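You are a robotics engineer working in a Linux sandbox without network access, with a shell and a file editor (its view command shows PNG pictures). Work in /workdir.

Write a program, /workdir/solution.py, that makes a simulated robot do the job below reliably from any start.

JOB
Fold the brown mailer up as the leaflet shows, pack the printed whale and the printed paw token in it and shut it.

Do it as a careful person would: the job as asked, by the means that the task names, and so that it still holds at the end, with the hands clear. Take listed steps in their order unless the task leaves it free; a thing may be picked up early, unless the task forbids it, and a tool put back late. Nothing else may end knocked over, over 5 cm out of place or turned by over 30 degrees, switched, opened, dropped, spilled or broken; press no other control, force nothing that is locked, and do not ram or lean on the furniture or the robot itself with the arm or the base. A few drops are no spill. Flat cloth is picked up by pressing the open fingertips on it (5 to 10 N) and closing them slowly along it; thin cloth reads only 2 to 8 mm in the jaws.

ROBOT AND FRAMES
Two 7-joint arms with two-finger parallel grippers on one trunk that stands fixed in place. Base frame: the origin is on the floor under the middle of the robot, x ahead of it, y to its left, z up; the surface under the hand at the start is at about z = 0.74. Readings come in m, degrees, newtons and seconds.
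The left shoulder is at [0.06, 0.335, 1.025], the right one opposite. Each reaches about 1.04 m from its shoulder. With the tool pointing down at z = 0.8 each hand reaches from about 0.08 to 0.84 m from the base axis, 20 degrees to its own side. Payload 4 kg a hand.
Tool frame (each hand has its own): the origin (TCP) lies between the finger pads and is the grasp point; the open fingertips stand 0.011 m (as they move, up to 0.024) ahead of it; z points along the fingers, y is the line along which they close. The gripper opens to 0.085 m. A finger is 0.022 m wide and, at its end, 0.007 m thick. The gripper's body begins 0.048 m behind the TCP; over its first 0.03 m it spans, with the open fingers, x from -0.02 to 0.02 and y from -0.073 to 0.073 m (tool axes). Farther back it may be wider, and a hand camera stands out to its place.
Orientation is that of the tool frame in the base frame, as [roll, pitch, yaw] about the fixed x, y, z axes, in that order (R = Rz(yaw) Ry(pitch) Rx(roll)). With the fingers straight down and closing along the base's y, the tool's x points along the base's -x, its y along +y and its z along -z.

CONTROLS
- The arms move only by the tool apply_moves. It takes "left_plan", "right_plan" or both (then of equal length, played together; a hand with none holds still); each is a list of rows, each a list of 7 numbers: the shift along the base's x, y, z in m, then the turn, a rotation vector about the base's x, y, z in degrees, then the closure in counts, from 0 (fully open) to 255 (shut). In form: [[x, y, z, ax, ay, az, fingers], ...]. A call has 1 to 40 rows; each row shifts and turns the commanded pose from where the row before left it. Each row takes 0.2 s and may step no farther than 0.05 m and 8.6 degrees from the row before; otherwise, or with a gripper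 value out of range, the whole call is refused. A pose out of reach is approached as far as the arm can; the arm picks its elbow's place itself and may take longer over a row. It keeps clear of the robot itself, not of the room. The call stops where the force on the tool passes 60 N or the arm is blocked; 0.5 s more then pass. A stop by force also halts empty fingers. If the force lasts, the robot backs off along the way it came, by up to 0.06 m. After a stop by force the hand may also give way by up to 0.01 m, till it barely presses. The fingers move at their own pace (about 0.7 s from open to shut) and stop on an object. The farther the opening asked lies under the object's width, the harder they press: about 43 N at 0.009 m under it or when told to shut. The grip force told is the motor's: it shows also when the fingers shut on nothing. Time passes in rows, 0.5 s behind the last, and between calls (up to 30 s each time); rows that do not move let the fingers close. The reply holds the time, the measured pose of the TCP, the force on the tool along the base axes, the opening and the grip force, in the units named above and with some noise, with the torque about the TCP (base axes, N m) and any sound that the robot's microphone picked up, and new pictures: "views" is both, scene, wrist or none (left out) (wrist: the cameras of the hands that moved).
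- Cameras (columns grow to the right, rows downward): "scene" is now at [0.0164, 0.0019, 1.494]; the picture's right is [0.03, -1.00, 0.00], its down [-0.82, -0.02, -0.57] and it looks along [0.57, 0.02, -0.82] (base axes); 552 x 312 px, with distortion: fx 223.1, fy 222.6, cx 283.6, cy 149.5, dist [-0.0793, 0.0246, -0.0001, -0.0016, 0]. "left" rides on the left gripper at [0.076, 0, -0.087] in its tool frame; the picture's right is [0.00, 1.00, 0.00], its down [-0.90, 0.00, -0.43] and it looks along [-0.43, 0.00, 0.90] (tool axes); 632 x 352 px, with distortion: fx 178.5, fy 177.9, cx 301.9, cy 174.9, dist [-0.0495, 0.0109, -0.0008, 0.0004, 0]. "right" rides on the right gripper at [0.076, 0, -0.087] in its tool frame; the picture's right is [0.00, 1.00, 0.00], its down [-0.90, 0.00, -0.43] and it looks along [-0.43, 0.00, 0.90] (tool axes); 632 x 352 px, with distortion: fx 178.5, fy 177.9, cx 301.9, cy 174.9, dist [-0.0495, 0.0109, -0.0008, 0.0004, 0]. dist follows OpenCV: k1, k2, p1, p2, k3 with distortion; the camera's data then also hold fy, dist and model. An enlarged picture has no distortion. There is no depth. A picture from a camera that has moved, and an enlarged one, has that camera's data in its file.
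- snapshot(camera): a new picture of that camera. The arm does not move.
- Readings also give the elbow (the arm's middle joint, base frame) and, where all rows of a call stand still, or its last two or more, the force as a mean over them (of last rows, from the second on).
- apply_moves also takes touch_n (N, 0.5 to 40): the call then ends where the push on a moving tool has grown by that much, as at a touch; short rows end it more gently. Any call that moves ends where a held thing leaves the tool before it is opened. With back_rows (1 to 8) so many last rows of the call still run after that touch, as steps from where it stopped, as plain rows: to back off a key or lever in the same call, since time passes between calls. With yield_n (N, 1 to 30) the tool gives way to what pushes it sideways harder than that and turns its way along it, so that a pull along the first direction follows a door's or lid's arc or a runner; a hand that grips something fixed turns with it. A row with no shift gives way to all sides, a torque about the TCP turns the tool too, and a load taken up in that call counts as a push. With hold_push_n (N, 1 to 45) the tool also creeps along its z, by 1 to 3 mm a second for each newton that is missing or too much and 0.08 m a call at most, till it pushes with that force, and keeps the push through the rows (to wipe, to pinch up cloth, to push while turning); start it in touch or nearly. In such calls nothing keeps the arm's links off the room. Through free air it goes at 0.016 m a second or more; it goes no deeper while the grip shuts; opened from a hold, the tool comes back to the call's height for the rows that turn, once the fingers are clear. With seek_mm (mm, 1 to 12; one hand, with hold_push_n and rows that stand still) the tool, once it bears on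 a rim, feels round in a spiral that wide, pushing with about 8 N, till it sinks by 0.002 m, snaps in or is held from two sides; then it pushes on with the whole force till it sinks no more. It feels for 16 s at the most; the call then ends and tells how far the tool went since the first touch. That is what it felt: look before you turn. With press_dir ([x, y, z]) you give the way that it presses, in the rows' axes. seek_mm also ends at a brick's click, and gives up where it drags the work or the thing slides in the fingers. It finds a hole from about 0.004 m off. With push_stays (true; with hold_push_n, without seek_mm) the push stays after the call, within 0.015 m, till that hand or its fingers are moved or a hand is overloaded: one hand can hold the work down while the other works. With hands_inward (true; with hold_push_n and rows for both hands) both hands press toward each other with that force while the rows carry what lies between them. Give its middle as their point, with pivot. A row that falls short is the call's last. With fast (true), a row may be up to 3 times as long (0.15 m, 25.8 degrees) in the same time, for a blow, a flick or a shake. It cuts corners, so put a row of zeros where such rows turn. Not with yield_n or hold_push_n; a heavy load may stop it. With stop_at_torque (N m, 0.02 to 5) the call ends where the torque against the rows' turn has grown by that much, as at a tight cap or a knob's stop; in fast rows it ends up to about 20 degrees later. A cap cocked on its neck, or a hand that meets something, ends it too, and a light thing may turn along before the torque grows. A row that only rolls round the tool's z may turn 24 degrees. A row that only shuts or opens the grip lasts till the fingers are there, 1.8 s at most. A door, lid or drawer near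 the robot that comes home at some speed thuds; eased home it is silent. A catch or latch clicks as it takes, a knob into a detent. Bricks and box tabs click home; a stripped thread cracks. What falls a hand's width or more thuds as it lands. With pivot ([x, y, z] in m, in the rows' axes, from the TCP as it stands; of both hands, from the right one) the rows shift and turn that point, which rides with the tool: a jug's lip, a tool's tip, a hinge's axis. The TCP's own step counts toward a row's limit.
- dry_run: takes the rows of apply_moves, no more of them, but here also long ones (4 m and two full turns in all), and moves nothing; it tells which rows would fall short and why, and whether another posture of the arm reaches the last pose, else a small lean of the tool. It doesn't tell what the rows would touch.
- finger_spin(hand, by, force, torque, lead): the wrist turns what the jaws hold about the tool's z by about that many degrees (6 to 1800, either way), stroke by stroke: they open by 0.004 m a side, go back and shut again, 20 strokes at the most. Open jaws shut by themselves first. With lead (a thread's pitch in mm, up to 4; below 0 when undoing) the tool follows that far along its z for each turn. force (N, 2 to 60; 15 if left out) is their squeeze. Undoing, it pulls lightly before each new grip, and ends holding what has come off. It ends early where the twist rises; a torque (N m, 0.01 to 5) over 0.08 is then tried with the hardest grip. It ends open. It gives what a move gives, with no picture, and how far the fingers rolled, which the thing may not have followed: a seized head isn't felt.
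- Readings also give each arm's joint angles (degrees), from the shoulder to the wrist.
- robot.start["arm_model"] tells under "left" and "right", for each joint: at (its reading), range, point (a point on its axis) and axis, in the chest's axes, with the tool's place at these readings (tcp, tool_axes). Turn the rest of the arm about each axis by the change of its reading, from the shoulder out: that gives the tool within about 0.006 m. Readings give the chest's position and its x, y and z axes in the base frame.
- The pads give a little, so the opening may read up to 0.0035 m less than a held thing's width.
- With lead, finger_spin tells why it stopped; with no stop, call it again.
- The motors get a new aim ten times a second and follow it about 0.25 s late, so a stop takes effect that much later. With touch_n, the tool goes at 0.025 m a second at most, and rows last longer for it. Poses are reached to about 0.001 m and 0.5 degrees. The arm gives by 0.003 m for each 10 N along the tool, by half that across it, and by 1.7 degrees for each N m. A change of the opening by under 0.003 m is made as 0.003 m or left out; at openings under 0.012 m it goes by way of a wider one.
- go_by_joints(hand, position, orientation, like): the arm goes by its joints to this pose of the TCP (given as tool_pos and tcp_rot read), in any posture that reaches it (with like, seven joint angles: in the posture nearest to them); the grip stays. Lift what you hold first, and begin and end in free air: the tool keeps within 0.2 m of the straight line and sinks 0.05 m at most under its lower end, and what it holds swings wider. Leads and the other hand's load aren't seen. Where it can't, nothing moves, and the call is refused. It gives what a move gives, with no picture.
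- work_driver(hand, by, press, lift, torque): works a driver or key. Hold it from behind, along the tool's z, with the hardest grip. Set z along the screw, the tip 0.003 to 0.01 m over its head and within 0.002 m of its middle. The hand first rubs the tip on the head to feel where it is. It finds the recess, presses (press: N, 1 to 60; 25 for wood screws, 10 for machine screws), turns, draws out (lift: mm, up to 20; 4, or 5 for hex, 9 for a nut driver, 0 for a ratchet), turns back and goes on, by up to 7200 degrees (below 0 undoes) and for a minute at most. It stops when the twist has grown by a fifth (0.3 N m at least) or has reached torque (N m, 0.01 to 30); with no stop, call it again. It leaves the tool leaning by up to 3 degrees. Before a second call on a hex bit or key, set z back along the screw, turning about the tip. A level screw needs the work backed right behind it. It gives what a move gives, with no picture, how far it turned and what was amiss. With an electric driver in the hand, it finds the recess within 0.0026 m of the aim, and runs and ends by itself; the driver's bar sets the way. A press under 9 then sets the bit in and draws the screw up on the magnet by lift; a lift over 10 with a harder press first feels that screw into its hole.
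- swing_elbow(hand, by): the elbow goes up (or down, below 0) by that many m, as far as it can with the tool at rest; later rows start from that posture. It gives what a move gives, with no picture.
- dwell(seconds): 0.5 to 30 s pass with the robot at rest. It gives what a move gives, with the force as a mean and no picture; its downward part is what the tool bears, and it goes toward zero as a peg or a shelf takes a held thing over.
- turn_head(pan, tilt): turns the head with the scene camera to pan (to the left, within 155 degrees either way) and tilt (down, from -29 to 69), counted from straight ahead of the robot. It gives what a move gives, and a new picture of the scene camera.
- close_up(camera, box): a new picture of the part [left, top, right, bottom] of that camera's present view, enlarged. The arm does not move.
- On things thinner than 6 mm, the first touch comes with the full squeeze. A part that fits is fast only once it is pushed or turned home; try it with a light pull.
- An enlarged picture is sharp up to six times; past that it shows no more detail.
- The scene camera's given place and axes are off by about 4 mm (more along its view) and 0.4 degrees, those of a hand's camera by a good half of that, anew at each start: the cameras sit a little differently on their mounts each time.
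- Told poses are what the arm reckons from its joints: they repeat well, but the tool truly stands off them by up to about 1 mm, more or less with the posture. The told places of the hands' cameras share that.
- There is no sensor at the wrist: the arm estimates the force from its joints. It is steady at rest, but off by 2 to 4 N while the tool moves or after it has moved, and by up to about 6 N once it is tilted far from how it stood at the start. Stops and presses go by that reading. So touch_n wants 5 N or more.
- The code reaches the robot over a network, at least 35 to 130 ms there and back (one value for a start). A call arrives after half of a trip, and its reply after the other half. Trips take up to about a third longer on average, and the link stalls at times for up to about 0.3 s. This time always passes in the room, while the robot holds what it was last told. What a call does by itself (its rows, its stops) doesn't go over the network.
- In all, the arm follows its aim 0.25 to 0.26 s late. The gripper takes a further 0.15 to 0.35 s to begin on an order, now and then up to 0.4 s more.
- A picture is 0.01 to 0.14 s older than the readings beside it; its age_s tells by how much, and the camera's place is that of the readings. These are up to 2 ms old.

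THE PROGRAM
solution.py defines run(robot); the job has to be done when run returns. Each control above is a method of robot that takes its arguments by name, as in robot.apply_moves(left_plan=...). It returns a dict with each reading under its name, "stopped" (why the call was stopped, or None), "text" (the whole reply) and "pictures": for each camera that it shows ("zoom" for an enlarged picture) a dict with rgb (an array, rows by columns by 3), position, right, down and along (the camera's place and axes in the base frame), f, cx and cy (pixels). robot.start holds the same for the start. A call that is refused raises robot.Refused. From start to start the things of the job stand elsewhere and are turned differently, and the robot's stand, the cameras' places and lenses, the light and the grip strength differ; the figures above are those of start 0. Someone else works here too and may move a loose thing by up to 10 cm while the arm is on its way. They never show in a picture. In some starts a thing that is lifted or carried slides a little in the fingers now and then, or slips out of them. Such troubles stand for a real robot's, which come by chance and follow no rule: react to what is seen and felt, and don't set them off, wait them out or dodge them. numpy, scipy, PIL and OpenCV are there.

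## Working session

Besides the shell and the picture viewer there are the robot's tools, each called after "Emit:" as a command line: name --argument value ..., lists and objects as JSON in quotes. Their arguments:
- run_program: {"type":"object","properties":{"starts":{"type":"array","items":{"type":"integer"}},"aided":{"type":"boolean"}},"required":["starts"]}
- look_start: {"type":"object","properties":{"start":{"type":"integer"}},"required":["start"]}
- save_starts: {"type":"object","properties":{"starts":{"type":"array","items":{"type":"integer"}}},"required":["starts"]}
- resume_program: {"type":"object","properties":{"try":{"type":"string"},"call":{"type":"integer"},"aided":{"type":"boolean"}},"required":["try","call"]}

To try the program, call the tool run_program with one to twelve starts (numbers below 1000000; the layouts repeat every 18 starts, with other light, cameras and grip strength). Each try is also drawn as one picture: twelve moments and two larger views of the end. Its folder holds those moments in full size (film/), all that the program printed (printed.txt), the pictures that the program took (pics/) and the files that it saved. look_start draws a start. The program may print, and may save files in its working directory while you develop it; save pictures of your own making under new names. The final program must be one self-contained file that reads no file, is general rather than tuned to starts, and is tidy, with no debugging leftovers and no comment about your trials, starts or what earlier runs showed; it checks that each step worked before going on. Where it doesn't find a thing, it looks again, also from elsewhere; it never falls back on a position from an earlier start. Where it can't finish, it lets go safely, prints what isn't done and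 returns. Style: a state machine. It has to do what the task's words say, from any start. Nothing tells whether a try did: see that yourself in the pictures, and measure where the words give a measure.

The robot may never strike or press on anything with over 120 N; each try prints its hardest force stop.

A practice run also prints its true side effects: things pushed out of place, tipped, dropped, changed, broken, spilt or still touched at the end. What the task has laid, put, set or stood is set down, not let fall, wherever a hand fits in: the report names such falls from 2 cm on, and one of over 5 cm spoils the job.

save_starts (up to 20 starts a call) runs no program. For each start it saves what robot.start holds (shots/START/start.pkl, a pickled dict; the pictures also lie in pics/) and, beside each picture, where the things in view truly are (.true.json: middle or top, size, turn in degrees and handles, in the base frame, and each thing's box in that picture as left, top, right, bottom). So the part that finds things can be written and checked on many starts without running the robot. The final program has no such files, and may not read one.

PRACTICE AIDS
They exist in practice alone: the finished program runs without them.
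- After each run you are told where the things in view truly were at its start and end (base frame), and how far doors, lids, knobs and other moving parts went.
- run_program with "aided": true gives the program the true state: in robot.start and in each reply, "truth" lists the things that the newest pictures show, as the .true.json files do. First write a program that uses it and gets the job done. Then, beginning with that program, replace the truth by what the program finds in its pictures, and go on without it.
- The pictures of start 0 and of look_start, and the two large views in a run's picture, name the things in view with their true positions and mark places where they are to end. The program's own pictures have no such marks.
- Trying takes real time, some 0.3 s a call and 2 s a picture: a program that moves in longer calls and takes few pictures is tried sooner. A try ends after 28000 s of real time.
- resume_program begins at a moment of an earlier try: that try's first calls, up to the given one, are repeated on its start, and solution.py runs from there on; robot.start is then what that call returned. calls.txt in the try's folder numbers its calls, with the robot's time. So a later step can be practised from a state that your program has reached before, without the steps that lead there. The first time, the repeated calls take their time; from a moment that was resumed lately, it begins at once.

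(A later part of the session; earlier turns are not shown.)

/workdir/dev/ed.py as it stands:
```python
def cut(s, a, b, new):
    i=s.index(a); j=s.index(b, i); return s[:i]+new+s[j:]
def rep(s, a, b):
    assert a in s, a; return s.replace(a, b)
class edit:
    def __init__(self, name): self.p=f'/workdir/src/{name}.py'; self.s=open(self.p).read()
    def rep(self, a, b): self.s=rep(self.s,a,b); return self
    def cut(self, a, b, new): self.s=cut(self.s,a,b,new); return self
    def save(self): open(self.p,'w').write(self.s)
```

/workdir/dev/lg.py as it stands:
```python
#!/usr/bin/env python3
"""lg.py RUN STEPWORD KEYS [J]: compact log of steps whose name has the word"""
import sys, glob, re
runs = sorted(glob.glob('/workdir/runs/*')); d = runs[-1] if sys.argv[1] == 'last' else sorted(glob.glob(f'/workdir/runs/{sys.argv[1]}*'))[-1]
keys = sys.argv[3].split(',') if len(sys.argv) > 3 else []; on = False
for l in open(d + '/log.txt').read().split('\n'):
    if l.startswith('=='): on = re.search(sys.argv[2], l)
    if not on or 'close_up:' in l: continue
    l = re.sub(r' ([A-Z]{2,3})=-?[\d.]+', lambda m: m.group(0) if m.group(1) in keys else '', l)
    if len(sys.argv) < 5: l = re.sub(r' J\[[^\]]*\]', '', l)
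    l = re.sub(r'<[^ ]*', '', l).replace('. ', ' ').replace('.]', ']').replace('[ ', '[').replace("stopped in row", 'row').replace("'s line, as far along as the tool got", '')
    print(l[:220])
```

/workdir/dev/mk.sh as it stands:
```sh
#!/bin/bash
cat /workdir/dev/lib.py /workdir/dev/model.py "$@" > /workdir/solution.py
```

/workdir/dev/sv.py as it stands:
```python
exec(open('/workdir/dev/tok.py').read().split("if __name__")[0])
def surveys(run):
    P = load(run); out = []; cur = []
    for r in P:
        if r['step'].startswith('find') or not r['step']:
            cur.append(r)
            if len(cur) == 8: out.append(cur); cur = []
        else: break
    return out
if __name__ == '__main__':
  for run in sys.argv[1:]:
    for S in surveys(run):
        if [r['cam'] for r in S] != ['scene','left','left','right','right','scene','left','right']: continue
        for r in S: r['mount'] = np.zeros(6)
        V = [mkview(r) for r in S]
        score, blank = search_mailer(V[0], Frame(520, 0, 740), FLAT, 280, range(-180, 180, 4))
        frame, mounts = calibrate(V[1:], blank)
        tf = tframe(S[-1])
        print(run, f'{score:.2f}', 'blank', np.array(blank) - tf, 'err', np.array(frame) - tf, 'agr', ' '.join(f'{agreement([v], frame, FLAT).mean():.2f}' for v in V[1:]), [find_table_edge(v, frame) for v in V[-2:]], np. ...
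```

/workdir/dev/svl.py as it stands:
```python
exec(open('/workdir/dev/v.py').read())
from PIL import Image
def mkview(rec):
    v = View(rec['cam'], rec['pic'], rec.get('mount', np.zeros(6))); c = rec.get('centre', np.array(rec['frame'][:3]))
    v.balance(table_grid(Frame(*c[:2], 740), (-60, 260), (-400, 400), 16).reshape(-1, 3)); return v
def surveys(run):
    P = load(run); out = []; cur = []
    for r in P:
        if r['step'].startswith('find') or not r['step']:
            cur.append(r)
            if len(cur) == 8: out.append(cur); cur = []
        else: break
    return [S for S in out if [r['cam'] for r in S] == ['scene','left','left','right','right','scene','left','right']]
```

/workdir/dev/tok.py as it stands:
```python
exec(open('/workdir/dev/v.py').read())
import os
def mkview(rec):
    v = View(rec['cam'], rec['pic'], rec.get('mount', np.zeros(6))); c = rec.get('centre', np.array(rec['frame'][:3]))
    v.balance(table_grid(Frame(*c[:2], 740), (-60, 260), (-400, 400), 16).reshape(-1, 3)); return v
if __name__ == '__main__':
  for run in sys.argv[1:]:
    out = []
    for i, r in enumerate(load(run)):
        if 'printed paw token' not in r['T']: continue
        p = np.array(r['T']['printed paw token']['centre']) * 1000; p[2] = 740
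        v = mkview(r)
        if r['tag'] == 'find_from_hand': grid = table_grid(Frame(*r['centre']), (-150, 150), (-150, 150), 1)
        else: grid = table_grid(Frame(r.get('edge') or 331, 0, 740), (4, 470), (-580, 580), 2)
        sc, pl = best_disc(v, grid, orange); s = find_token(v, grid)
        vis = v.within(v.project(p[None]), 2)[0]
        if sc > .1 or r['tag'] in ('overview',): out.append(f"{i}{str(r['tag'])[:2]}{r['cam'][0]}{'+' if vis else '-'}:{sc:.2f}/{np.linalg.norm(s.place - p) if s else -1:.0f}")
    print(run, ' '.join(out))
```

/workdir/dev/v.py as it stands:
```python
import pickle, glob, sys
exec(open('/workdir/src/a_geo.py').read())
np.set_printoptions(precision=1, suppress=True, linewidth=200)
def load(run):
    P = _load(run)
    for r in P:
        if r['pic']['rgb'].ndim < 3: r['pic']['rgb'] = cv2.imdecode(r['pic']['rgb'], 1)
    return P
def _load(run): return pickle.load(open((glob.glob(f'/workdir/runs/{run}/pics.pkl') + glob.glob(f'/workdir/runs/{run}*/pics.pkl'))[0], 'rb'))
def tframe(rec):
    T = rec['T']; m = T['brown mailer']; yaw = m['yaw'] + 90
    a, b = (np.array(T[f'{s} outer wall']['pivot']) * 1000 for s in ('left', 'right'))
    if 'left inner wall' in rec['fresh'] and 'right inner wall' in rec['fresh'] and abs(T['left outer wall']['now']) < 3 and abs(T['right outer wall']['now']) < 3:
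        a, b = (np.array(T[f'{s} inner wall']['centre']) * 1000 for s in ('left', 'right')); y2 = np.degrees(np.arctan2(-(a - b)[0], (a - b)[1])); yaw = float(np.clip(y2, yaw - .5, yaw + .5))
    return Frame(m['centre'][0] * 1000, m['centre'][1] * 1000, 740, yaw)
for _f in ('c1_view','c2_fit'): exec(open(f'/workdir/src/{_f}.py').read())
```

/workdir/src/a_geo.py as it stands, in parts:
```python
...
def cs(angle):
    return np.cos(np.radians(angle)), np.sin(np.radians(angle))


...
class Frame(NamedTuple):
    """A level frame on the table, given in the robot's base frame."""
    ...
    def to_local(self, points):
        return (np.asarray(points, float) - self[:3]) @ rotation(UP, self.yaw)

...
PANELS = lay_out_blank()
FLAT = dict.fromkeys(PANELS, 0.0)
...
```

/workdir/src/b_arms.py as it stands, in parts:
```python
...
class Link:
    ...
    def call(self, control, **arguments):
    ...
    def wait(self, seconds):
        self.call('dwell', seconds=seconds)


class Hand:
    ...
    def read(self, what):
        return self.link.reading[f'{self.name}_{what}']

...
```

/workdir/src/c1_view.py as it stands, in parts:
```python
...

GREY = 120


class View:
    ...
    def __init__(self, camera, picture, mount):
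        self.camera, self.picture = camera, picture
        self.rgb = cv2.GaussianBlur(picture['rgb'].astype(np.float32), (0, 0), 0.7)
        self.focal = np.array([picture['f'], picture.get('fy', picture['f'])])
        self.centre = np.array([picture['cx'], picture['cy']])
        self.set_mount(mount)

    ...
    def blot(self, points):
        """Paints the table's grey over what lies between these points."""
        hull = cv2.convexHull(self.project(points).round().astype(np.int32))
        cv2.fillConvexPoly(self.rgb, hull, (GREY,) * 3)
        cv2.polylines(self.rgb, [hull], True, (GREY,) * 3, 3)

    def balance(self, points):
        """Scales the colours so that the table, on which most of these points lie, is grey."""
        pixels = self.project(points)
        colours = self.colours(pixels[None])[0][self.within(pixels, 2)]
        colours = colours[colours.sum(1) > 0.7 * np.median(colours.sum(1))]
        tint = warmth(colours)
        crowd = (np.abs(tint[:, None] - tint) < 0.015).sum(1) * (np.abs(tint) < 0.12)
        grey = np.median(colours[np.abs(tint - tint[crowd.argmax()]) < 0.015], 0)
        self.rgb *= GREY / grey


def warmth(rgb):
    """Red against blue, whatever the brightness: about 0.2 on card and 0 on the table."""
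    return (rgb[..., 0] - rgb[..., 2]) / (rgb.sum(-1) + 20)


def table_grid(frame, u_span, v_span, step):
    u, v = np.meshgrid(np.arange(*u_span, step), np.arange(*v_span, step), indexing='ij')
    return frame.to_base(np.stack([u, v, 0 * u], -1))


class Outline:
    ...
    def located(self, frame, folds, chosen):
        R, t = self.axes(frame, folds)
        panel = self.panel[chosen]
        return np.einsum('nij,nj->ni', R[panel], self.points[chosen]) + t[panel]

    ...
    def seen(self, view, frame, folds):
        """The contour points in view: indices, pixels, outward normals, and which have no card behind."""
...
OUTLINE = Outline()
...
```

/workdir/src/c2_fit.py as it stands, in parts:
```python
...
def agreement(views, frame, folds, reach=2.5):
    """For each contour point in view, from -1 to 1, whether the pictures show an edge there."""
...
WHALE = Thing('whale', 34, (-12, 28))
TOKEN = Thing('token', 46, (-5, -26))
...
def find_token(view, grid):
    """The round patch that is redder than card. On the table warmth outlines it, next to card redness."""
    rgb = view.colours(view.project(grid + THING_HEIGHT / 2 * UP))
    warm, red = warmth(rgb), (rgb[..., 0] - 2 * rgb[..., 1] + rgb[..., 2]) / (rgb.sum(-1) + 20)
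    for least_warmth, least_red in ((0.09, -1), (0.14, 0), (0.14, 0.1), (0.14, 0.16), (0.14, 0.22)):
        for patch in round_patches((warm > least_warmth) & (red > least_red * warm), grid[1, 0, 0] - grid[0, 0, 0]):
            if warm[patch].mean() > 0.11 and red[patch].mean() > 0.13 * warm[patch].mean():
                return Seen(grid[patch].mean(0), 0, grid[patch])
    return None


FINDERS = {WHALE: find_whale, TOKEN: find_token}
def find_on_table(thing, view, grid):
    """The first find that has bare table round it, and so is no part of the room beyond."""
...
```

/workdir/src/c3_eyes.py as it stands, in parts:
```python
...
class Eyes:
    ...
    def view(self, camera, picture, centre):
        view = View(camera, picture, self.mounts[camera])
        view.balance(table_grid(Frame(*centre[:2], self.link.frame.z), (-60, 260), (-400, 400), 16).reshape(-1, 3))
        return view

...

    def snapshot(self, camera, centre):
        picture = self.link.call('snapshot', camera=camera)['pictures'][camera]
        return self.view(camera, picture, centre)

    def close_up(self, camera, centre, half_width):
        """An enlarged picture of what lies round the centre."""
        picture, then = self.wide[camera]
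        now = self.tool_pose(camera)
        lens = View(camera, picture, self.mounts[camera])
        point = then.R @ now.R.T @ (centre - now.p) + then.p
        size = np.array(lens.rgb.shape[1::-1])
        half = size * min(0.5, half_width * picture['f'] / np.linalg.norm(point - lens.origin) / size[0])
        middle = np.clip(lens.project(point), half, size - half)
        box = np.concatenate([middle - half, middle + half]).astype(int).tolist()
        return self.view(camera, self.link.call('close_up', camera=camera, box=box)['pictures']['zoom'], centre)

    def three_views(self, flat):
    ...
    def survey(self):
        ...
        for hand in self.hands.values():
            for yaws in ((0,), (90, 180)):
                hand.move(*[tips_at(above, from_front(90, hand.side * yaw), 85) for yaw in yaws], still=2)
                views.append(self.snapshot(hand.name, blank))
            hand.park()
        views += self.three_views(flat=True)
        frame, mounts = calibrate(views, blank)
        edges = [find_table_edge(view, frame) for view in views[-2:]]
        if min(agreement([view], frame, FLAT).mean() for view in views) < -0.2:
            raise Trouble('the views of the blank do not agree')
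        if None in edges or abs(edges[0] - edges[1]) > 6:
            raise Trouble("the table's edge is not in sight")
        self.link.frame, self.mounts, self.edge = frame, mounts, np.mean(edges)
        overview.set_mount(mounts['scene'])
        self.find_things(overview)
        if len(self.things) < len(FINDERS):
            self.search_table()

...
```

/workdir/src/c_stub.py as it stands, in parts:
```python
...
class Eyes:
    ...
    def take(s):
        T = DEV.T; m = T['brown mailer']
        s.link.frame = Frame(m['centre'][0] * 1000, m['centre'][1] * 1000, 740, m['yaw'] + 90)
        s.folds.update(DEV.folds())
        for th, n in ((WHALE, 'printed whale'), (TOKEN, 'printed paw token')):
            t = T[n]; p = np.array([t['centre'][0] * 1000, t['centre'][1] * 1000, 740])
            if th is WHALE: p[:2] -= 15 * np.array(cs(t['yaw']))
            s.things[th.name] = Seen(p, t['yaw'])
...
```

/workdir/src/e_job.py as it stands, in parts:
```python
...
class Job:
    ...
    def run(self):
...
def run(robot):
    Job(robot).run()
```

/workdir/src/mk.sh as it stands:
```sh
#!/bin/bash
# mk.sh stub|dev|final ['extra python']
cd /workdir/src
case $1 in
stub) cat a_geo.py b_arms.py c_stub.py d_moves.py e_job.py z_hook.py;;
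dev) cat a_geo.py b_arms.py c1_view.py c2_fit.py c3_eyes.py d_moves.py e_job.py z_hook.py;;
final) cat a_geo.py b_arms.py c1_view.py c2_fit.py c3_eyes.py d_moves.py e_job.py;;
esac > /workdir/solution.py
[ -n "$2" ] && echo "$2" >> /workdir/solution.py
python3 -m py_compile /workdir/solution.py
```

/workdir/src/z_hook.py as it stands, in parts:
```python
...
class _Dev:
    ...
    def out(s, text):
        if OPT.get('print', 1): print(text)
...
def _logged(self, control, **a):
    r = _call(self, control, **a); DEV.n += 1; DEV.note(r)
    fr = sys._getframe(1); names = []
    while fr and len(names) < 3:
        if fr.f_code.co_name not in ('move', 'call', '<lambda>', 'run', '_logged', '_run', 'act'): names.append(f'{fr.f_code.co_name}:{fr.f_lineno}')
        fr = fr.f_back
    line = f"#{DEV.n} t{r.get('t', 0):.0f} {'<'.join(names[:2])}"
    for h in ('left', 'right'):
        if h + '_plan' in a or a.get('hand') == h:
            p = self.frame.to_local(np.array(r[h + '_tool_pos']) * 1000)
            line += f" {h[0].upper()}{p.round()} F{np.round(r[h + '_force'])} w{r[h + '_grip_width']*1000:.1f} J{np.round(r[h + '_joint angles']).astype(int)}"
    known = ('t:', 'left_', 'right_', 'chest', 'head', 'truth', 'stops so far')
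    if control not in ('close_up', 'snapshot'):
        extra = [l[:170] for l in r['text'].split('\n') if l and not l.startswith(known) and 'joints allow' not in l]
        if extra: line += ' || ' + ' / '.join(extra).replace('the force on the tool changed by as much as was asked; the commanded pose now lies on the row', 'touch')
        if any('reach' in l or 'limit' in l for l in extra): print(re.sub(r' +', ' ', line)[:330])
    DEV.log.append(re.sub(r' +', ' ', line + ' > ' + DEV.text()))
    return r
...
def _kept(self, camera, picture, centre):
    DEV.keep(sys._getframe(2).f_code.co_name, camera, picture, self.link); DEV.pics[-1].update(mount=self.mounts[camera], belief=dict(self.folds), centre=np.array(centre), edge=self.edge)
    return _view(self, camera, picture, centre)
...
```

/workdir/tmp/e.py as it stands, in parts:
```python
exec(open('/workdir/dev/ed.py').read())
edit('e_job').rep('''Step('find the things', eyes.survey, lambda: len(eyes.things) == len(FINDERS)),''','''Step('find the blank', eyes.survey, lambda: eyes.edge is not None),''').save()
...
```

```bash
cd /workdir; cp solution.py tmp/sol_dev_058.py; src/mk.sh dev "
def run(robot):
    job = Job(robot); link = job.link; eyes = job.eyes
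    link.frame = Frame(555, 61, 740); hand = job.hands[-1]
    hand.by_joints(hand.lookout().shifted(0, -70, 30))
    def tell(tag, pic, pt):
        v = View('right', pic, np.zeros(6)); raw = v.rgb[..., 0].sum(); c = v.colours(v.project(link.frame.to_base([pt]))[None])[0][0]
        v.balance(table_grid(link.frame, (-60, 260), (-400, 400), 16).reshape(-1, 3))
        print(tag, f'grey {raw / v.rgb[..., 0].sum() * 120:.0f} mean {pic[\"rgb\"].mean():.0f}', c)
    for gap in (85, 0):
        hand.move(tips_at((55, 0, 170), from_front(90, 0), gap), still=5)
        for k in range(2):
            tell('snap', link.call('snapshot', camera='right')['pictures']['right'], (160, 0, 0))
            for box in ([0, 0, 632, 352], [90, 0, 530, 245], [150, 0, 480, 184]):
                tell(box, link.call('close_up', camera='right', box=box)['pictures']['zoom'], (0, 170, 0))
"
```

```text
(no output)
```

Emit:
run_program --starts '[23]' --aided true

```text
start 23: the program ran to its end; ended at 10 s after 19 calls; force stops 0; side effects: none; picture: runs/059_start23/film.png
truly, at the start (base frame, m): brown mailer middle [0.555, 0.061, 0.741], turned -88.0 degrees; printed whale middle [0.66, 0.322, 0.748], turned 96.0 degrees; brown mailer inside top [0.559, 0.062, 0.743], turned -88.0 degrees; printed paw token middle [0.63, -0.258, 0.748], turned -68.0 degrees; brown mailer left inner wall middle [0.548, 0.239, 0.741], turned to -0.0 degrees (shut 90.0, open 0.0); brown mailer left wall top middle [0.549, 0.207, 0.741], turned to -0.0 degrees (shut 90.0, open 0.0); brown mailer left outer wall middle [0.551, 0.174, 0.741], turned to -0.0 degrees (shut 90.0, open 0.0); brown mailer left front ear middle [0.474, 0.159, 0.741], turned to -0.0 degrees (shut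 90.0, open 0.0); brown mailer right inner wall middle [0.563, -0.116, 0.741], turned to -0.0 degrees (shut 90.0, open 0.0); brown mailer left back ear middle [0.628, 0.166, 0.741], turned to 0.0 degrees (shut 90.0, open 0.0); brown mailer right wall top middle [0.561, -0.084, 0.741], turned to -0.0 degrees (shut 90.0, open 0.0); brown mailer right front ear middle [0.483, -0.043, 0.741], turned to -0.0 degrees (shut 90.0, open 0.0); brown mailer right outer wall middle [0.56, -0.052, 0.741], turned to -0.0 degrees (shut 90.0, open 0.0); brown mailer left lid wing middle [0.707, 0.161, 0.741], turned to 0.0 degrees (shut 90.0, open 0.0); brown mailer front wall middle [0.477, 0.058, 0.741], turned to 0.0 degrees (shut 90.0, open 0.0); brown mailer right back ear middle [0.637, -0.037, 0.741], turned to 0.0 degrees (shut 90.0, open 0.0)
truly, at the end (base frame, m): brown mailer middle [0.555, 0.061, 0.741], turned -88.0 degrees; printed whale middle [0.66, 0.322, 0.748], turned 96.0 degrees; brown mailer inside top [0.559, 0.062, 0.743], turned -88.0 degrees; printed paw token middle [0.63, -0.258, 0.748], turned -68.0 degrees; brown mailer back wall middle [0.634, 0.065, 0.741], turned to -0.0 degrees (shut 90.0, open 0.0); brown mailer right back ear middle [0.637, -0.037, 0.741], turned to 0.0 degrees (shut 90.0, open 0.0); brown mailer lid middle [0.711, 0.068, 0.741], turned to -0.0 degrees (shut 90.0, open 0.0); brown mailer left back ear middle [0.628, 0.166, 0.741], turned to 0.0 degrees (shut 90.0, open 0.0); brown mailer right outer wall middle [0.56, -0.052, 0.741], turned to -0.0 degrees (shut 90.0, open 0.0); brown mailer left outer wall middle [0.551, 0.174, 0.741], turned to -0.0 degrees (shut 90.0, open 0.0); brown mailer front wall middle [0.477, 0.058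, 0.741], turned to 0.0 degrees (shut 90.0, open 0.0); brown mailer right lid wing middle [0.715, -0.026, 0.741], turned to 0.0 degrees (shut 90.0, open 0.0); brown mailer left lid wing middle [0.707, 0.161, 0.741], turned to 0.0 degrees (shut 90.0, open 0.0); brown mailer right wall top middle [0.561, -0.084, 0.741], turned to -0.0 degrees (shut 90.0, open 0.0); brown mailer left wall top middle [0.549, 0.207, 0.741], turned to -0.0 degrees (shut 90.0, open 0.0); brown mailer right front ear middle [0.483, -0.043, 0.741], turned to -0.0 degrees (shut 90.0, open 0.0)
truly, parts that move: brown mailer left inner wall turns from 90 (shut) to 0 (open) degrees: -0 at the start, -0 to -0 on the way, -0 at the end; brown mailer left wall top turns from 90 (shut) to 0 (open) degrees: -0 at the start, -0 to -0 on the way, -0 at the end; brown mailer left outer wall turns from 90 (shut) to 0 (open) degrees: -0 at the start, -0 to -0 on the way, -0 at the end; brown mailer left front ear turns from 90 (shut) to 0 (open) degrees: -0 at the start, -0 to -0 on the way, -0 at the end; brown mailer right inner wall turns from 90 (shut) to 0 (open) degrees: -0 at the start, -0 to -0 on the way, -0 at the end; brown mailer left back ear turns from 90 (shut) to 0 (open) degrees: 0 at the start, 0 to 0 on the way, 0 at the end; brown mailer right wall top turns from 90 (shut) to 0 (open) degrees: -0 at the start, -0 to -0 on the way, -0 at the end; brown mailer right front ear turns from 90 (shut) to 0 (open) degrees: -0 at the start, -0 to -0 on the way, -0 at the end
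snap grey 225 mean 186 [253.9 253.8 222.7]
[0, 0, 632, 352] grey 208 mean 175 [254.8 254.7 198.8]
[90, 0, 530, 245] grey 200 mean 192 [254.2 246.6 190.1]
[150, 0, 480, 184] grey 202 mean 198 [254.8 249.8 192.2]
snap grey 191 mean 163 [254.6 248.8 190. ]
[0, 0, 632, 352] grey 193 mean 164 [254.4 240.6 184.3]
[90, 0, 530, 245] grey 178 mean 174 [254.5 220.2 168. ]
[150, 0, 480, 184] grey 187 mean 186 [254.8 230.7 177.9]
snap grey 197 mean 165 [125.2 108.5 100.5]
[0, 0, 632, 352] grey 187 mean 157 [254.9 232.4 178.3]
[90, 0, 530, 245] grey 193 mean 185 [254.1 237.  181.5]
[150, 0, 480, 184] grey 197 mean 195 [254.2 242.7 186.2]
snap grey 184 mean 154 [130.2 116.  106.8]
[0, 0, 632, 352] grey 193 mean 162 [254.6 240.4 185.3]
[90, 0, 530, 245] grey 202 mean 192 [254.3 248.6 190.9]
[150, 0, 480, 184] grey 212 mean 205 [254.5 254.1 199. ]
```

```bash
cd /workdir; python3 - <<'EOF'
exec(open('dev/ed.py').read())
edit('c1_view').rep('''GREY = 120
''','''GREY = 120
WHITE = 250
''').rep('''        self.focal = np.array''','''        # Where the red is burnt out, it is made up as on card, whose green lies midway between red and blue.
        red, green, blue = np.moveaxis(self.rgb, -1, 0)
        red += np.clip((red - WHITE) / 3, 0, 1) * np.maximum(2 * green - blue - red, 0)
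        self.exposure = np.ones(3)
        self.focal = np.array''').rep('''        self.rgb *= GREY / grey
''','''        self.exposure = grey / GREY
        self.rgb /= self.exposure
''').save()
edit('c2_fit').rep('''    for least_warmth, least_red in''','''    unburnt = rgb[..., 0] * view.exposure[0] < WHITE
    for least_warmth, least_red in''').rep('''red[patch].mean() > 0.13 * warm[patch].mean():''','''(red - 0.13 * warm)[patch & unburnt].sum() >= 0:''').save()
EOF
python3 dev/sv.py 058_start23 058_start31
cat > dev/expo.py <<'EOF'
exec(open('/workdir/dev/svl.py').read())
from multiprocessing import Pool
def exposed(r, grey):
    if not grey: return r
    k = grey / (mkview(r).exposure[0] * 120)
    return {**r, 'pic': {**r['pic'], 'rgb': np.clip(r['pic']['rgb'] * k, 0, 255).astype(np.uint8)}}
def one(run):
    P = load(run); out = {}
    for grey in (0, 70, 200, 220):
        o = out[grey] = dict(th=[0,0,0], wh=[0,0,0], ts=[0,0,0], ws=[0,0,0])
        ov = [r for r in P if r['tag'] == 'overview' and r.get('edge')][::3]
        for r in [r for r in P if r['tag'] == 'find_from_hand'] + ov:
            v = mkview(exposed(r, grey)); fr = tframe(r); folds = {**FLAT, **r['folds']}
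            for index in range(len(PANELS)): v.blot(OUTLINE.located(fr, folds, OUTLINE.panel == index))
            for th, n in ((WHALE, 'printed whale'), (TOKEN, 'printed paw token')):
                t = r['T'][n]; p = np.array([*t['centre'][:2], 0.74]) * 1000
                if th is WHALE: p[:2] -= 15 * np.array(cs(t['yaw']))
                stowed = np.abs(fr.to_local(p)[:2]).max() < 80
                if r['tag'] == 'find_from_hand':
                    if th.name not in r['step']: continue
                    s = FINDERS[th](v, table_grid(Frame(*r['centre']), (-150, 150), (-150, 150), 1)); key = th.name[0] + 'h'; tol = 6
                else:
                    s = find_on_table(th, v, table_grid(Frame(r['edge'], 0, 740), (4, 470), (-580, 580), 2)); key = th.name[0] + 's'; tol = 15
                o[key][(0 if stowed else 1) if s is None else 0 if np.linalg.norm(s.place - p) < tol else 2] += 1
    return run, out
runs = [d.split('/')[1] for d in sorted(glob.glob('runs/05[178]_*/pics.pkl'))]
R = Pool(4).map(one, runs)
for grey in R[0][1]:
    print(grey, {k: np.sum([o[grey][k] for _, o in R], 0).tolist() for k in ('th', 'wh', 'ts', 'ws')}, [(run[4:], k) for run, o in R for k in o[grey] if o[grey][k][2] or k[1] == 'h' and o[grey][k][1]])
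EOF
nproc; time python3 dev/expo.py
```

```text
058_start23 0.87 blank [-5.  -1.   0.  -2.4] err [0.3 0.7 0.6 0. ] agr 0.95 0.90 0.68 0.70 0.95 0.97 0.93 [431.2517110283792, 430.2517110283792] [555.   61.  740.    2.4]
058_start23 0.86 blank [-5.  -1.   0.  -2.4] err [0.3 1.  0.6 0. ] agr 0.94 0.90 -0.50 -0.30 0.96 0.97 0.93 [431.2739516091398, 430.2739516091398] [555.   61.  740.    2.4]
058_start23 0.86 blank [-5.  -1.   0.  -2.4] err [0.2 0.8 0.4 0.1] agr 0.94 0.92 0.90 0.82 0.96 0.97 0.94 [431.17553767962306, 430.17553767962306] [555.   61.  740.    2.4]
058_start31 0.90 blank [-7.  -2.   0.   0.1] err [-0.5  0.3  0.6  0.1] agr 0.77 0.74 0.92 0.50 0.92 0.96 0.90 [331.5144004022099, 331.5144004022099] [482.   -8.  740.    7.9]
058_start31 0.90 blank [-7.  -7.   0.   0.1] err [-0.9  0.6  0.1  0.1] agr 0.75 0.74 0.83 0.47 0.89 0.95 0.91 [330.0899679897507, 330.0899679897507] [482.   -8.  740.    7.9]
2
0 {'th': [36, 0, 0], 'wh': [43, 0, 0], 'ts': [84, 0, 0], 'ws': [84, 0, 0]} []
70 {'th': [36, 0, 0], 'wh': [43, 0, 0], 'ts': [84, 0, 0], 'ws': [84, 0, 0]} []
200 {'th': [36, 0, 0], 'wh': [43, 0, 0], 'ts': [84, 0, 0], 'ws': [84, 0, 0]} []
220 {'th': [36, 0, 0], 'wh': [43, 0, 0], 'ts': [84, 0, 0], 'ws': [84, 0, 0]} []
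real	0m19.623s
user	0m30.750s
sys	0m4.973s
```

```bash
cd /workdir; python3 - <<'EOF'
exec(open('dev/ed.py').read())
edit('c3_eyes').rep('''    def snapshot(self, camera, centre):
        picture = self.link.call('snapshot', camera=camera)['pictures'][camera]
        return self.view(camera, picture, centre)
''','''    def take(self, camera, centre, control, **arguments):
        """A new view. If it is overexposed, the camera gets time to adapt."""
        for _ in range(3):
            pictures = self.link.call(control, camera=camera, **arguments)['pictures']
            view = self.view(camera, pictures['zoom' if control == 'close_up' else camera], centre)
            if GREY * view.exposure[0] < 205:
                break
            self.link.wait(1)
        return view

    def snapshot(self, camera, centre):
        return self.take(camera, centre, 'snapshot')
''').rep('''        return self.view(camera, self.link.call('close_up', camera=camera, box=box)['pictures']['zoom'], centre)
''','''        return self.take(camera, centre, 'close_up', box=box)
''').rep('''        if min(agreement([view], frame, FLAT).mean() for view in views) < -0.2:
''','''        fits = [agreement([view], frame, FLAT).mean() for view in views]
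        if min(fits if self.surveys == 1 else fits[-3:]) < -0.2 or np.median(fits) < 0.3:
''').save()
edit('z_hook').rep('sys._getframe(2).f_code.co_name','sys._getframe(3).f_code.co_name').rep("if control not in ('close_up', 'snapshot')","if control not in ('close_up', 'snapshot')").save()
edit('../dev/lg',) if 0 else None
EOF
sed -i "s/'close_up:' in l/'close_up:' in l or 'take:' in l/" dev/lg.py
grep -l "edge 43" runs/*/printed.txt | tail; grep -h "short by\|reach" runs/05[1278]*/log.txt | cut -c1-260 | head -40; python3 dev/lg.py 058_start30 'back wall' BA,FR J | head -30
```

```text
#71 t158 raise_back:1038<attempt:1502 L[221. 204. 73.] F[-2. -1. 2.] w0.0 J[-11 94 -75 4 20 104 106] || left hand out of reach, approached as far as the arm can: row 8 (row 8: joint 4 at its end (1 is at the shoulder); short by 0.01 m and 0.0 degrees) > FR=81 
#72 t159 lift:336<back_off:1492 L[221. 214. 80.] F[-2. -3. 2.] w0.0 J[-10 94 -75 1 20 106 106] || left hand out of reach, approached as far as the arm can: row 2 (row 2: joint 4 at its end (1 is at the shoulder); short by 0.01 m and 0.0 degrees) > FR=81 BA=27 
#73 t162 lift:336<back_off:1494 L[220. 212. 199.] F[-2. 1. 1.] w0.0 J[-10 85 -76 1 18 111 98] || left hand out of reach, approached as far as the arm can: row 11 (row 11: joint 4 at its end (1 is at the shoulder); short by 0.012 m and 0.0 degrees) > FR=81 BA=2
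#90 t197 raise_back:1038<attempt:1502 L[223. 203. 72.] F[-3. 0. 2.] w0.0 J[-10 95 -62 1 7 106 106] || left hand out of reach, approached as far as the arm can: row 8 (row 8: joint 4 at its end (1 is at the shoulder); short by 0.007 m and 0.0 degrees) > FR=81 B
#91 t198 lift:336<back_off:1492 L[224. 211. 79.] F[-1. -0. 2.] w0.0 J[-10 94 -62 1 7 106 107] || left hand out of reach, approached as far as the arm can: row 2 (row 2: joint 4 at its end (1 is at the shoulder); short by 0.011 m and 0.0 degrees) > FR=81 BA=27 
#92 t201 lift:336<back_off:1494 L[223. 210. 198.] F[-2. -0. 1.] w0.0 J[-10 85 -62 1 4 111 98] || left hand out of reach, approached as far as the arm can: row 11 (row 11: joint 4 at its end (1 is at the shoulder); short by 0.012 m and 0.0 degrees) > FR=81 BA=2
#109 t235 raise_back:1038<attempt:1502 L[224. 202. 74.] F[-1. -1. 2.] w0.0 J[-10 94 -60 3 5 105 106] || left hand out of reach, approached as far as the arm can: row 8 (row 8: joint 4 at its end (1 is at the shoulder); short by 0.006 m and 0.0 degrees) > FR=81
#110 t237 lift:336<back_off:1492 L[224. 210. 80.] F[-1. -1. 2.] w0.0 J[-11 93 -63 4 8 105 106] || left hand out of reach, approached as far as the arm can: row 2 (row 2: joint 4 at its end (1 is at the shoulder); short by 0.011 m and 0.0 degrees) > FR=81 BA=27
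#111 t240 lift:336<back_off:1494 L[222. 209. 201.] F[-2. 0. 1.] w0.0 J[-10 84 -64 1 6 111 98] || left hand out of reach, approached as far as the arm can: row 11 (row 11: joint 4 at its end (1 is at the shoulder); short by 0.011 m and 0.0 degrees) > FR=81 BA=2
== raise the back wall
#66 t150 arrive:938 R[21 -12 52] F[1 -0 1] w0.0 J[-16 75 -78 99 73 48 97] > FR=81 BA=28 M(493,11,766,-4,t29)
#67 t0 snapshot:772 > FR=81 BA=28 M(493,11,766,-4,t29)
still raise the back wall left 0.53 0.37
#68 t151 feel_down:341 R[21 -12 33] F[-0 -1 1] w0.0 J[-15 76 -76 99 75 46 97] > FR=81 BA=27 M(487,11,750,-4,t10)
#69 t153 feel_down:342 R[21 -12 25] F[0 -2 2] w0.0 J[-15 77 -74 100 76 45 96] || row 8 (right hand): touch > FR=81 BA=27 M(486,11,741,-4,t0)
#70 t155 press:345 R[21 -12 23] F[-2 -5 15] w0.0 J[-15 77 -74 100 76 44 96] > FR=81 BA=27 M(486,11,741,-4,t0)
#71 t158 raise_back:1038 L[221 204 73] F[-2 -1 2] w0.0 J[-11 94 -75 4 20 104 106] || left hand out of reach, approached as far as the arm can: row 8 (row 8: joint 4 at its end (1 is at the shoulder); short by 0.01 m and 
#72 t159 lift:336 L[221 214 80] F[-2 -3 2] w0.0 J[-10 94 -75 1 20 106 106] || left hand out of reach, approached as far as the arm can: row 2 (row 2: joint 4 at its end (1 is at the shoulder); short by 0.01 m and 0.0 deg
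#73 t162 lift:336 L[220 212 199] F[-2 1 1] w0.0 J[-10 85 -76 1 18 111 98] || left hand out of reach, approached as far as the arm can: row 11 (row 11: joint 4 at its end (1 is at the shoulder); short by 0.012 m and 0.0 d
#74 t166 by_joints:356 L[-0 317 210] F[0 -2 2] w0.0 J[-62 67 -70 85 3 72 98] > FR=81 BA=27 M(486,12,741,-4,t0)
#75 t168 park:365 L[0 315 211] F[0 -1 1] w60.4 J[-61 67 -70 85 3 72 98] > FR=81 BA=27 M(486,12,741,-4,t0)
#76 t169 lift:336 R[20 -40 79] F[1 -0 1] w0.0 J[-20 72 -79 101 69 49 101] > FR=81 BA=27 M(486,11,742,-4,t0)
#77 t173 lift:336 R[20 -40 270] F[1 0 -1] w0.0 J[-21 59 -95 88 51 69 108] > FR=81 BA=27 M(486,11,742,-4,t0)
#78 t176 back_off:1495 R[1 -315 270] F[0 -1 -1] w0.0 J[-59 67 -110 96 46 84 129] > M(486,11,742,-4,t0)
#79 t180 by_joints:356 R[0 -316 210] F[0 -1 1] w0.0 J[-70 63 -73 102 1 57 95] > M(486,11,742,-4,t0)
#80 t181 park:365 R[0 -315 210] F[0 -0 1] w60.0 J[-70 63 -73 101 1 58 95] > M(486,11,742,-4,t0)
#84 t181 raise the back wall: FR=81 BA=27 M(486,11,742,-4,t0) | err [-0.7 -1.3 0.2] fit0.17
== raise the back wall
#85 t190 arrive:938 R[21 -12 53] F[-0 -0 1] w0.0 J[-10 61 -57 100 48 30 114] > FR=81 BA=27 M(486,11,742,-4,t0)
#86 t0 snapshot:772 > FR=81 BA=27 M(486,11,742,-4,t0)
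still raise the back wall left 0.46 0.47
#87 t191 feel_down:341 R[21 -12 34] F[0 -1 1] w0.0 J[-9 62 -55 100 50 28 114] > FR=81 BA=27 M(486,11,742,-4,t0)
#88 t193 feel_down:342 R[21 -12 25] F[0 -1 3] w0.0 J[-9 63 -54 100 50 26 113] || row 8 (right hand): touch > FR=81 BA=27 M(486,11,741,-4,t0)
#89 t195 press:345 R[21 -12 23] F[-3 -4 14] w0.0 J[-9 63 -54 100 50 26 113] > FR=81 BA=27 M(486,11,741,-4,t0)
#90 t197 raise_back:1038 L[223 203 72] F[-3 0 2] w0.0 J[-10 95 -62 1 7 106 106] || left hand out of reach, approached as far as the arm can: row 8 (row 8: joint 4 at its end (1 is at the shoulder); short by 0.007 m and 0
#91 t198 lift:336 L[224 211 79] F[-1 -0 2] w0.0 J[-10 94 -62 1 7 106 107] || left hand out of reach, approached as far as the arm can: row 2 (row 2: joint 4 at its end (1 is at the shoulder); short by 0.011 m and 0.0 deg
#92 t201 lift:336 L[223 210 198] F[-2 -0 1] w0.0 J[-10 85 -62 1 4 111 98] || left hand out of reach, approached as far as the arm can: row 11 (row 11: joint 4 at its end (1 is at the shoulder); short by 0.012 m and 0.0 d
#93 t205 by_joints:356 L[-0 317 210] F[-2 -0 1] w0.0 J[-61 65 -68 86 1 71 100] > FR=81 BA=27 M(486,11,741,-4,t0)
#94 t206 park:365 L[-0 315 210] F[-2 0 1] w60.4 J[-61 65 -68 86 1 71 100] > FR=81 BA=27 M(486,11,741,-4,t0)
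```

```bash
cd /workdir; python3 - <<'EOF'
import glob,re,collections
M=collections.defaultdict(list)
for f in sorted(glob.glob('runs/05[1278]*/log.txt')):
    step=''
    for l in open(f):
        if l.startswith('=='): step=l[3:].strip()
        m=re.match(r'#\d+ t\d+ (\w+):(\d+)\S* ([LR])(\[[^\]]*\]).* J\[([^\]]*)\]',l)
        if m:
            J=list(map(int,m[5].split())); M[step,m[1],m[3]].append((J[3],f.split('/')[1][4:],m[4]))
for k,v in sorted(M.items(), key=lambda kv:min(kv[1]))[:14]: print(k, sorted(v)[:4])
EOF
for r in 051_start5 058_start30 057_start2 ; do grep -m1 "slide the blank.*fit" runs/$r/log.txt; done; python3 dev/sum.py 058_start30; cat runs/058_start30/calls.txt | sed -n 40,50p | cut -c1-200
```

```text
('raise the back wall', 'lift', 'L') [(1, 'start30', '[220. 212. 199.]'), (1, 'start30', '[221. 214. 80.]'), (1, 'start30', '[222. 209. 201.]'), (1, 'start30', '[223. 210. 198.]')]
('raise the back wall', 'raise_back', 'L') [(1, 'start30', '[223. 203. 72.]'), (3, 'start30', '[224. 202. 74.]'), (4, 'start30', '[221. 204. 73.]'), (37, 'start5', '[220. 70. 76.]')]
('', 'survey', 'R') [(3, 'start16', '[ 55. 1. 180.]'), (4, 'start16', '[ 55. 1. 180.]'), (5, 'start16', '[ 55. -1. 180.]'), (5, 'start16', '[ 56. -0. 180.]')]
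('lift the lid', 'arrive', 'L') [(10, 'start30', '[237. 130. 32.]'), (43, 'start18', '[238. 130. 32.]'), (48, 'start35', '[237. 130. 32.]'), (49, 'start29', '[238. 130. 32.]')]
('lift the lid', 'lift_lid', 'L') [(22, 'start30', '[229. 70. 26.]'), (27, 'start30', '[225. 70. 58.]'), (30, 'start5', '[238. 130. 32.]'), (35, 'start5', '[229. 70. 26.]')]
('crease the tuck flap', 'fold_tuck', 'L') [(30, 'start5', '[ 82. -14. 205.]'), (43, 'start12', '[ 82. -15. 205.]'), (44, 'start31', '[ 83. -15. 204.]'), (44, 'start32', '[ 83. -14. 205.]')]
('', 'survey', 'L') [(31, 'start35', '[ 54. -12. 182.]'), (32, 'start35', '[ 54. -12. 182.]'), (39, 'start1', '[ 53. -16. 180.]'), (40, 'start1', '[ 53. -16. 181.]')]
('crease the tuck flap', 'lift', 'L') [(39, 'start5', '[ 36. -15. 253.]'), (49, 'start31', '[ 38. -15. 253.]'), (49, 'start32', '[ 38. -14. 253.]'), (50, 'start12', '[ 36. -15. 253.]')]
('pack the token', 'lift', 'L') [(43, 'start5', '[ 74. 26. 270.]'), (51, 'start5', '[ 74. 26. 216.]')]
('square the back wall', 'square_back', 'R') [(52, 'start5', '[142. -69. 168.]'), (54, 'start12', '[142. -70. 168.]'), (64, 'start32', '[143. -70. 168.]'), (64, 'start8', '[142. -69. 168.]')]
('pack the token', 'pick', 'L') [(58, 'start5', '[ 77. 25. 155.]')]
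('slide the blank to the edge', 'arrive', 'L') [(60, 'start27', '[-3. 0. 79.]'), (72, 'start35', '[-1. -1. 80.]'), (73, 'start29', '[-1. 0. 80.]'), (74, 'start18', '[-2. -0. 80.]')]
('slide the blank to the edge', 'slide', 'L') [(61, 'start9', '[-2. 0. 45.]'), (62, 'start27', '[-2. -1. 15.]'), (62, 'start27', '[-2. 1. 20.]'), (62, 'start9', '[-1. -1. 15.]')]
('pack the whale', 'pick', 'L') [(62, 'start5', '[147. 307. 148.]'), (67, 'start5', '[145. 307. 88.]'), (68, 'start5', '[145. 308. 59.]'), (69, 'start5', '[145. 307. 26.]')]
#28 t59 slide the blank to the: M(484,6,741,3,t0) | err [ 0.2 -1.6 0.5] FR+5 fit0.55
#28 t58 slide the blank to the: M(486,12,742,-3,t0) | err [-0.5 -1. 0.5] fit0.64
#28 t60 slide the blank to the: M(430,26,742,-2,t0) | err [-0.7 -1.2 -0.1] fit0.56
===== 058_start30
17 find blank: M580,17,12 f00
28 slide blank to the: M486,12,-3 f64
48 lift lid: BA=29 M484,10,-4 FR+5 f62
65 raise front wall: FR=81 M(493,11,766,-4,t29) err [-5.9 -0.9 0.2] f84
84 raise back wall: M486,11,-4 f17
103 raise back wall: M486,10,-4 RBE-4 f17
122 raise back wall: M(492,9,764,-4,t27) err [-5.5 -0.8 0.3] FR+9 BA-26 f21
40 83.9 s apply_moves
41 86.0 s apply_moves
42 89.6 s apply_moves
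43 91.8 s apply_moves
44 95.1 s apply_moves
45 95.2 s close_up
46 95.2 s close_up
47 95.3 s close_up
48 95.3 s close_up
49 101.0 s apply_moves
50 101.0 s snapshot
```

```bash
cd /workdir; cat > dev/show.py <<'EOF'
"""show.py RUN N: the three views of the look that ends at call N, with the belief after it"""
exec(open('/workdir/dev/svl.py').read())
P = load(sys.argv[1]); n = int(sys.argv[2])
idx = [i for i, r in enumerate(P) if n - 3 <= r['n'] < n]; nxt = P[idx[-1] + 2] if idx[-1] + 2 < len(P) else P[-1]
fr, folds = Frame(*nxt['frame']), nxt['belief']; ims = []
print(np.array(fr), {k: round(a) for k, a in folds.items() if abs(a) > 2}, P[idx[0]]['T']['brown mailer'])
for i in idx:
    v = mkview(P[i]); im = np.clip(v.rgb * 1.3, 0, 255).astype(np.uint8)
    for p in OUTLINE.seen(v, fr, folds)[1]: cv2.circle(im, tuple(p.round().astype(int).tolist()), 1, (255, 0, 0), -1)
    ims.append(cv2.resize(im, (520, 292)))
Image.fromarray(np.hstack(ims)).save('tmp/a.png')
EOF
python3 dev/show.py 058_start30 84; grep -h "slide the.*fit" runs/05[78]*/log.txt | sed -E 's/ [A-Z]{2,3}=-?[0-9]+//g' | cut -c1-60 | awk '{printf "%s %s %s | ", $1,$5,$NF; for(i=1;i<=NF;i++) if ($i ~ /^M/) printf "%s", $i; print ""}' | paste - - - 
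```

```text
[485.3   9.7 741.   -3.8] {'front': 83, 'back': 28, 'lid': -2, 'left back ear': -3, 'right front ear': -4, 'right back ear': -4} {'name': 'brown mailer', 'centre': [0.486, 0.011, 0.742], 'size': [0.166, 0.098, 0.003], 'yaw': -94.0, 'tilt': 0, 'foot_top_z': [0.74, 0.743]}
#29 blank [ | M(434,-12,742,-2,t0)	#98 mailer [ | M(471,-16,741,0,t0)	#28 blank [- | M(430,26,742,-2,t0)
#97 mailer [-0 | M(471,23,741,0,t0)	#28 blank [- | M(393,-6,742,-1,t0)	#40 blank [-0 | M(384,-9,742,0,t0)
#109 mailer [ | M(472,-12,741,0,t0)	#28 blank [ | M(443,-7,742,-5,t0)	#40 blank [-0 | M(433,-9,742,0,t0)
#109 mailer [ | M(470,-13,741,0,t0)	#29 blank [ | M(383,-4,742,-2,t0)	#98 mailer [-0 | M(473,-8,741,2,t0)
#29 blank [ | M(381,-35,742,-4,t0)	#41 blank [- | M(383,-37,742,0,t0)	#110 mailer [ | M(472,-42,741,0,t0)
#29 blank [ | M(433,-37,742,-3,t0)	#101 mailer [ | M(471,-39,741,0,t0)	#28 blank [- | M(381,-35,742,2,t0)
#100 mailer [ | M(474,-39,741,0,t0)	#29 blank [ | M(429,-21,742,-5,t0)	#41 blank [ | M(433,-25,742,0,t0)
#113 mailer [ | M(472,-29,741,1,t0)	#28 blank [- | M(486,12,742,-3,t0)	#46 blank [ | M(380,-11,742,-3,t0)
#57 blank [ | M(384,-46,742,0,t0)	#129 mailer [ | M(472,-63,741,1,t0)	#29 blank [-0 | M(394,-2,742,0,t0)
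#41 blank [- | M(383,-3,742,-1,t0)	#113 mailer [ | M(474,-62,741,2,t0)	#28 blank [ | M(440,-7,742,-1,t0)
#40 blank [ | M(432,-7,742,-1,t0)	#112 mailer [ | M(471,-11,741,0,t0)	
```

View /workdir/tmp/a.png

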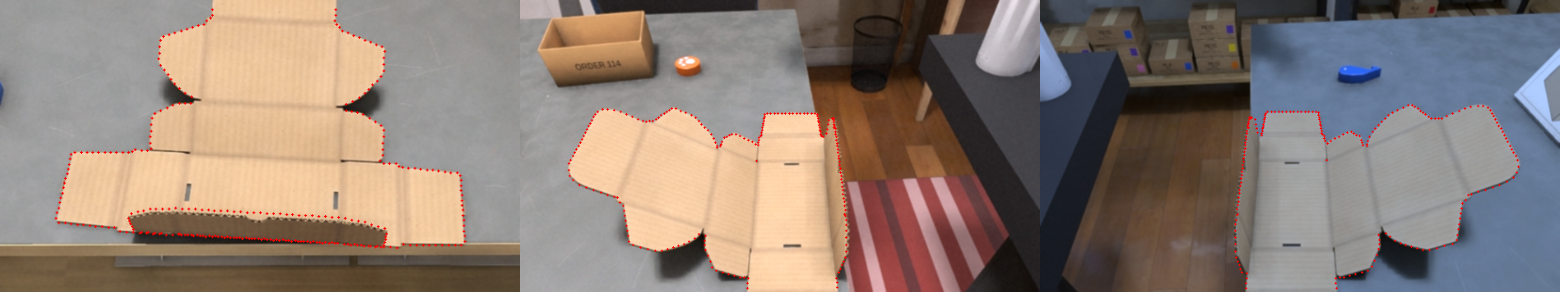

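```bash
cd /workdir; python3 - <<'EOF'
exec(open('dev/ed.py').read())
edit('c1_view').rep("crowd = (np.abs(tint[:, None] - tint) < 0.015).sum(1) * (np.abs(tint) < 0.12)","crowd = (np.abs(tint[:, None] - tint) < 0.015).sum(1) * (tint > -0.12) * (0.12 - tint)").rep('"""Scales the colours so that the table, on which most of these points lie, is grey."""','"""Makes the table grey: many of these points lie on it, and it is cooler than card."""').save()
EOF
cat > tmp/a.py <<'EOF'
exec(open('/workdir/dev/svl.py').read())
import collections
for d in sorted(glob.glob('runs/05[178]_*/pics.pkl')):
    run=d.split('/')[1]; G=collections.defaultdict(list)
    for r in load(run):
        e=mkview(r).exposure*120; G[r['cam'][0]].append((float(warmth(e)), e.mean(), r['n'], r['tag']))
    o=run.ljust(12)
    for k,v in sorted(G.items()):
        w=np.array([x[0] for x in v]); o+=f" {k}:{np.median(w):.3f} {[(x[2],x[3],round(x[0],3),round(x[1])) for x in v if abs(x[0]-np.median(w))>0.025][:3] or ''}"
    print(o)
EOF
python3 tmp/a.py; grep -h "^still" runs/058*/log.txt | sort -k1,1 | awk '{print $(NF), $(NF-1), $0}' | sort -n | head -12 | cut -d' ' -f3-
```

```text
051_start1   l:0.035  r:0.054  s:0.040 
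051_start15  l:0.038  r:0.075  s:0.054 
051_start16  l:0.008  r:0.032  s:0.032 
051_start5   l:0.047  r:0.047  s:0.044 
051_start8   l:0.022  r:-0.013  s:-0.003 
057_start10  l:0.023  r:0.032  s:-0.001 
057_start2   l:-0.013  r:-0.031  s:-0.008 
057_start3   l:0.056  r:0.029  s:0.030 
057_start4   l:0.058  r:0.030  s:0.049 
057_start6   l:0.020  r:0.022  s:0.028 
057_start7   l:0.036  r:0.018  s:0.012 
058_start18  l:0.055  r:0.026  s:0.036 
058_start23  l:0.012  r:0.020  s:0.003 
058_start27  l:-0.003  r:0.004  s:-0.015 
058_start29  l:0.041  r:0.021  s:0.029 
058_start30  l:0.017  r:-0.038  s:0.035 
058_start31  l:0.014  r:0.032  s:0.036 
058_start32  l:0.005  r:0.027  s:0.028 
058_start35  l:-0.009  r:-0.009  s:-0.013 
still shut the lid right 0.83 0.16
still slide the mailer back right 0.27 0.19
still slide the mailer back right 0.27 0.19
still slide the mailer back right 0.33 0.19
still shut the lid right 0.83 0.19
still shut the lid right 0.87 0.19
still fold the right wing in right 0.86 0.20
still fold the right wing in right 0.87 0.20
still slide the mailer back right 0.35 0.22
still shut the lid right 0.89 0.23
still slide the mailer back right 0.38 0.24
still shut the lid right 0.90 0.24
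```

```bash
cd /workdir; python3 - <<'EOF'
exec(open('dev/ed.py').read())
edit('c1_view').rep("(tint > -0.12) * (0.12 - tint)","(tint > -0.12) * np.exp(-tint / 0.08)").save()
EOF
python3 tmp/a.py | grep '\[' ; src/mk.sh dev "
def run(robot):
    job = Job(robot); link = job.link
    link.frame = Frame(486, 11, 740, -4); hand = job.hands[1]
    hand.by_joints(hand.lookout())
    p = Folder.behind_lid(1, 15).shifted(0, 130, 60)
    for du in (-9, -5, 0, 6, 30):
        hand.move(p.shifted(-60), still=2); hand.resync()
        rows = [[0.02, 0, 0, 0, 0, 0, 255], [0.02, 0, 0, 0, 0, 0, 255], [0.02 + du / 1000, 0, 0, 0, 0, 0, 255], [-0.03, 0, 0, 0, 0, 0, 255], [0, 0, 0, 0, 0, 0, 255]]
        x0 = link.reading['left_tool_pos'][0]
        r = link.call('apply_moves', left_plan=rows)
        print(du, r['stopped'], round((r['left_tool_pos'][0] - x0) * 1000, 1), [l for l in r['text'].split('\n') if 'reach' in l or 'short' in l])
        r = link.call('apply_moves', left_plan=[[0, 0, 0, 0, 0, 0, 255]] * 2)
        print('   then', r['stopped'], round((r['left_tool_pos'][0] - x0) * 1000, 1), [l for l in r['text'].split('\n') if 'reach' in l or 'short' in l])
        hand.resync()
OPT['print'] = 0
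"
```

```text
(no output)
```

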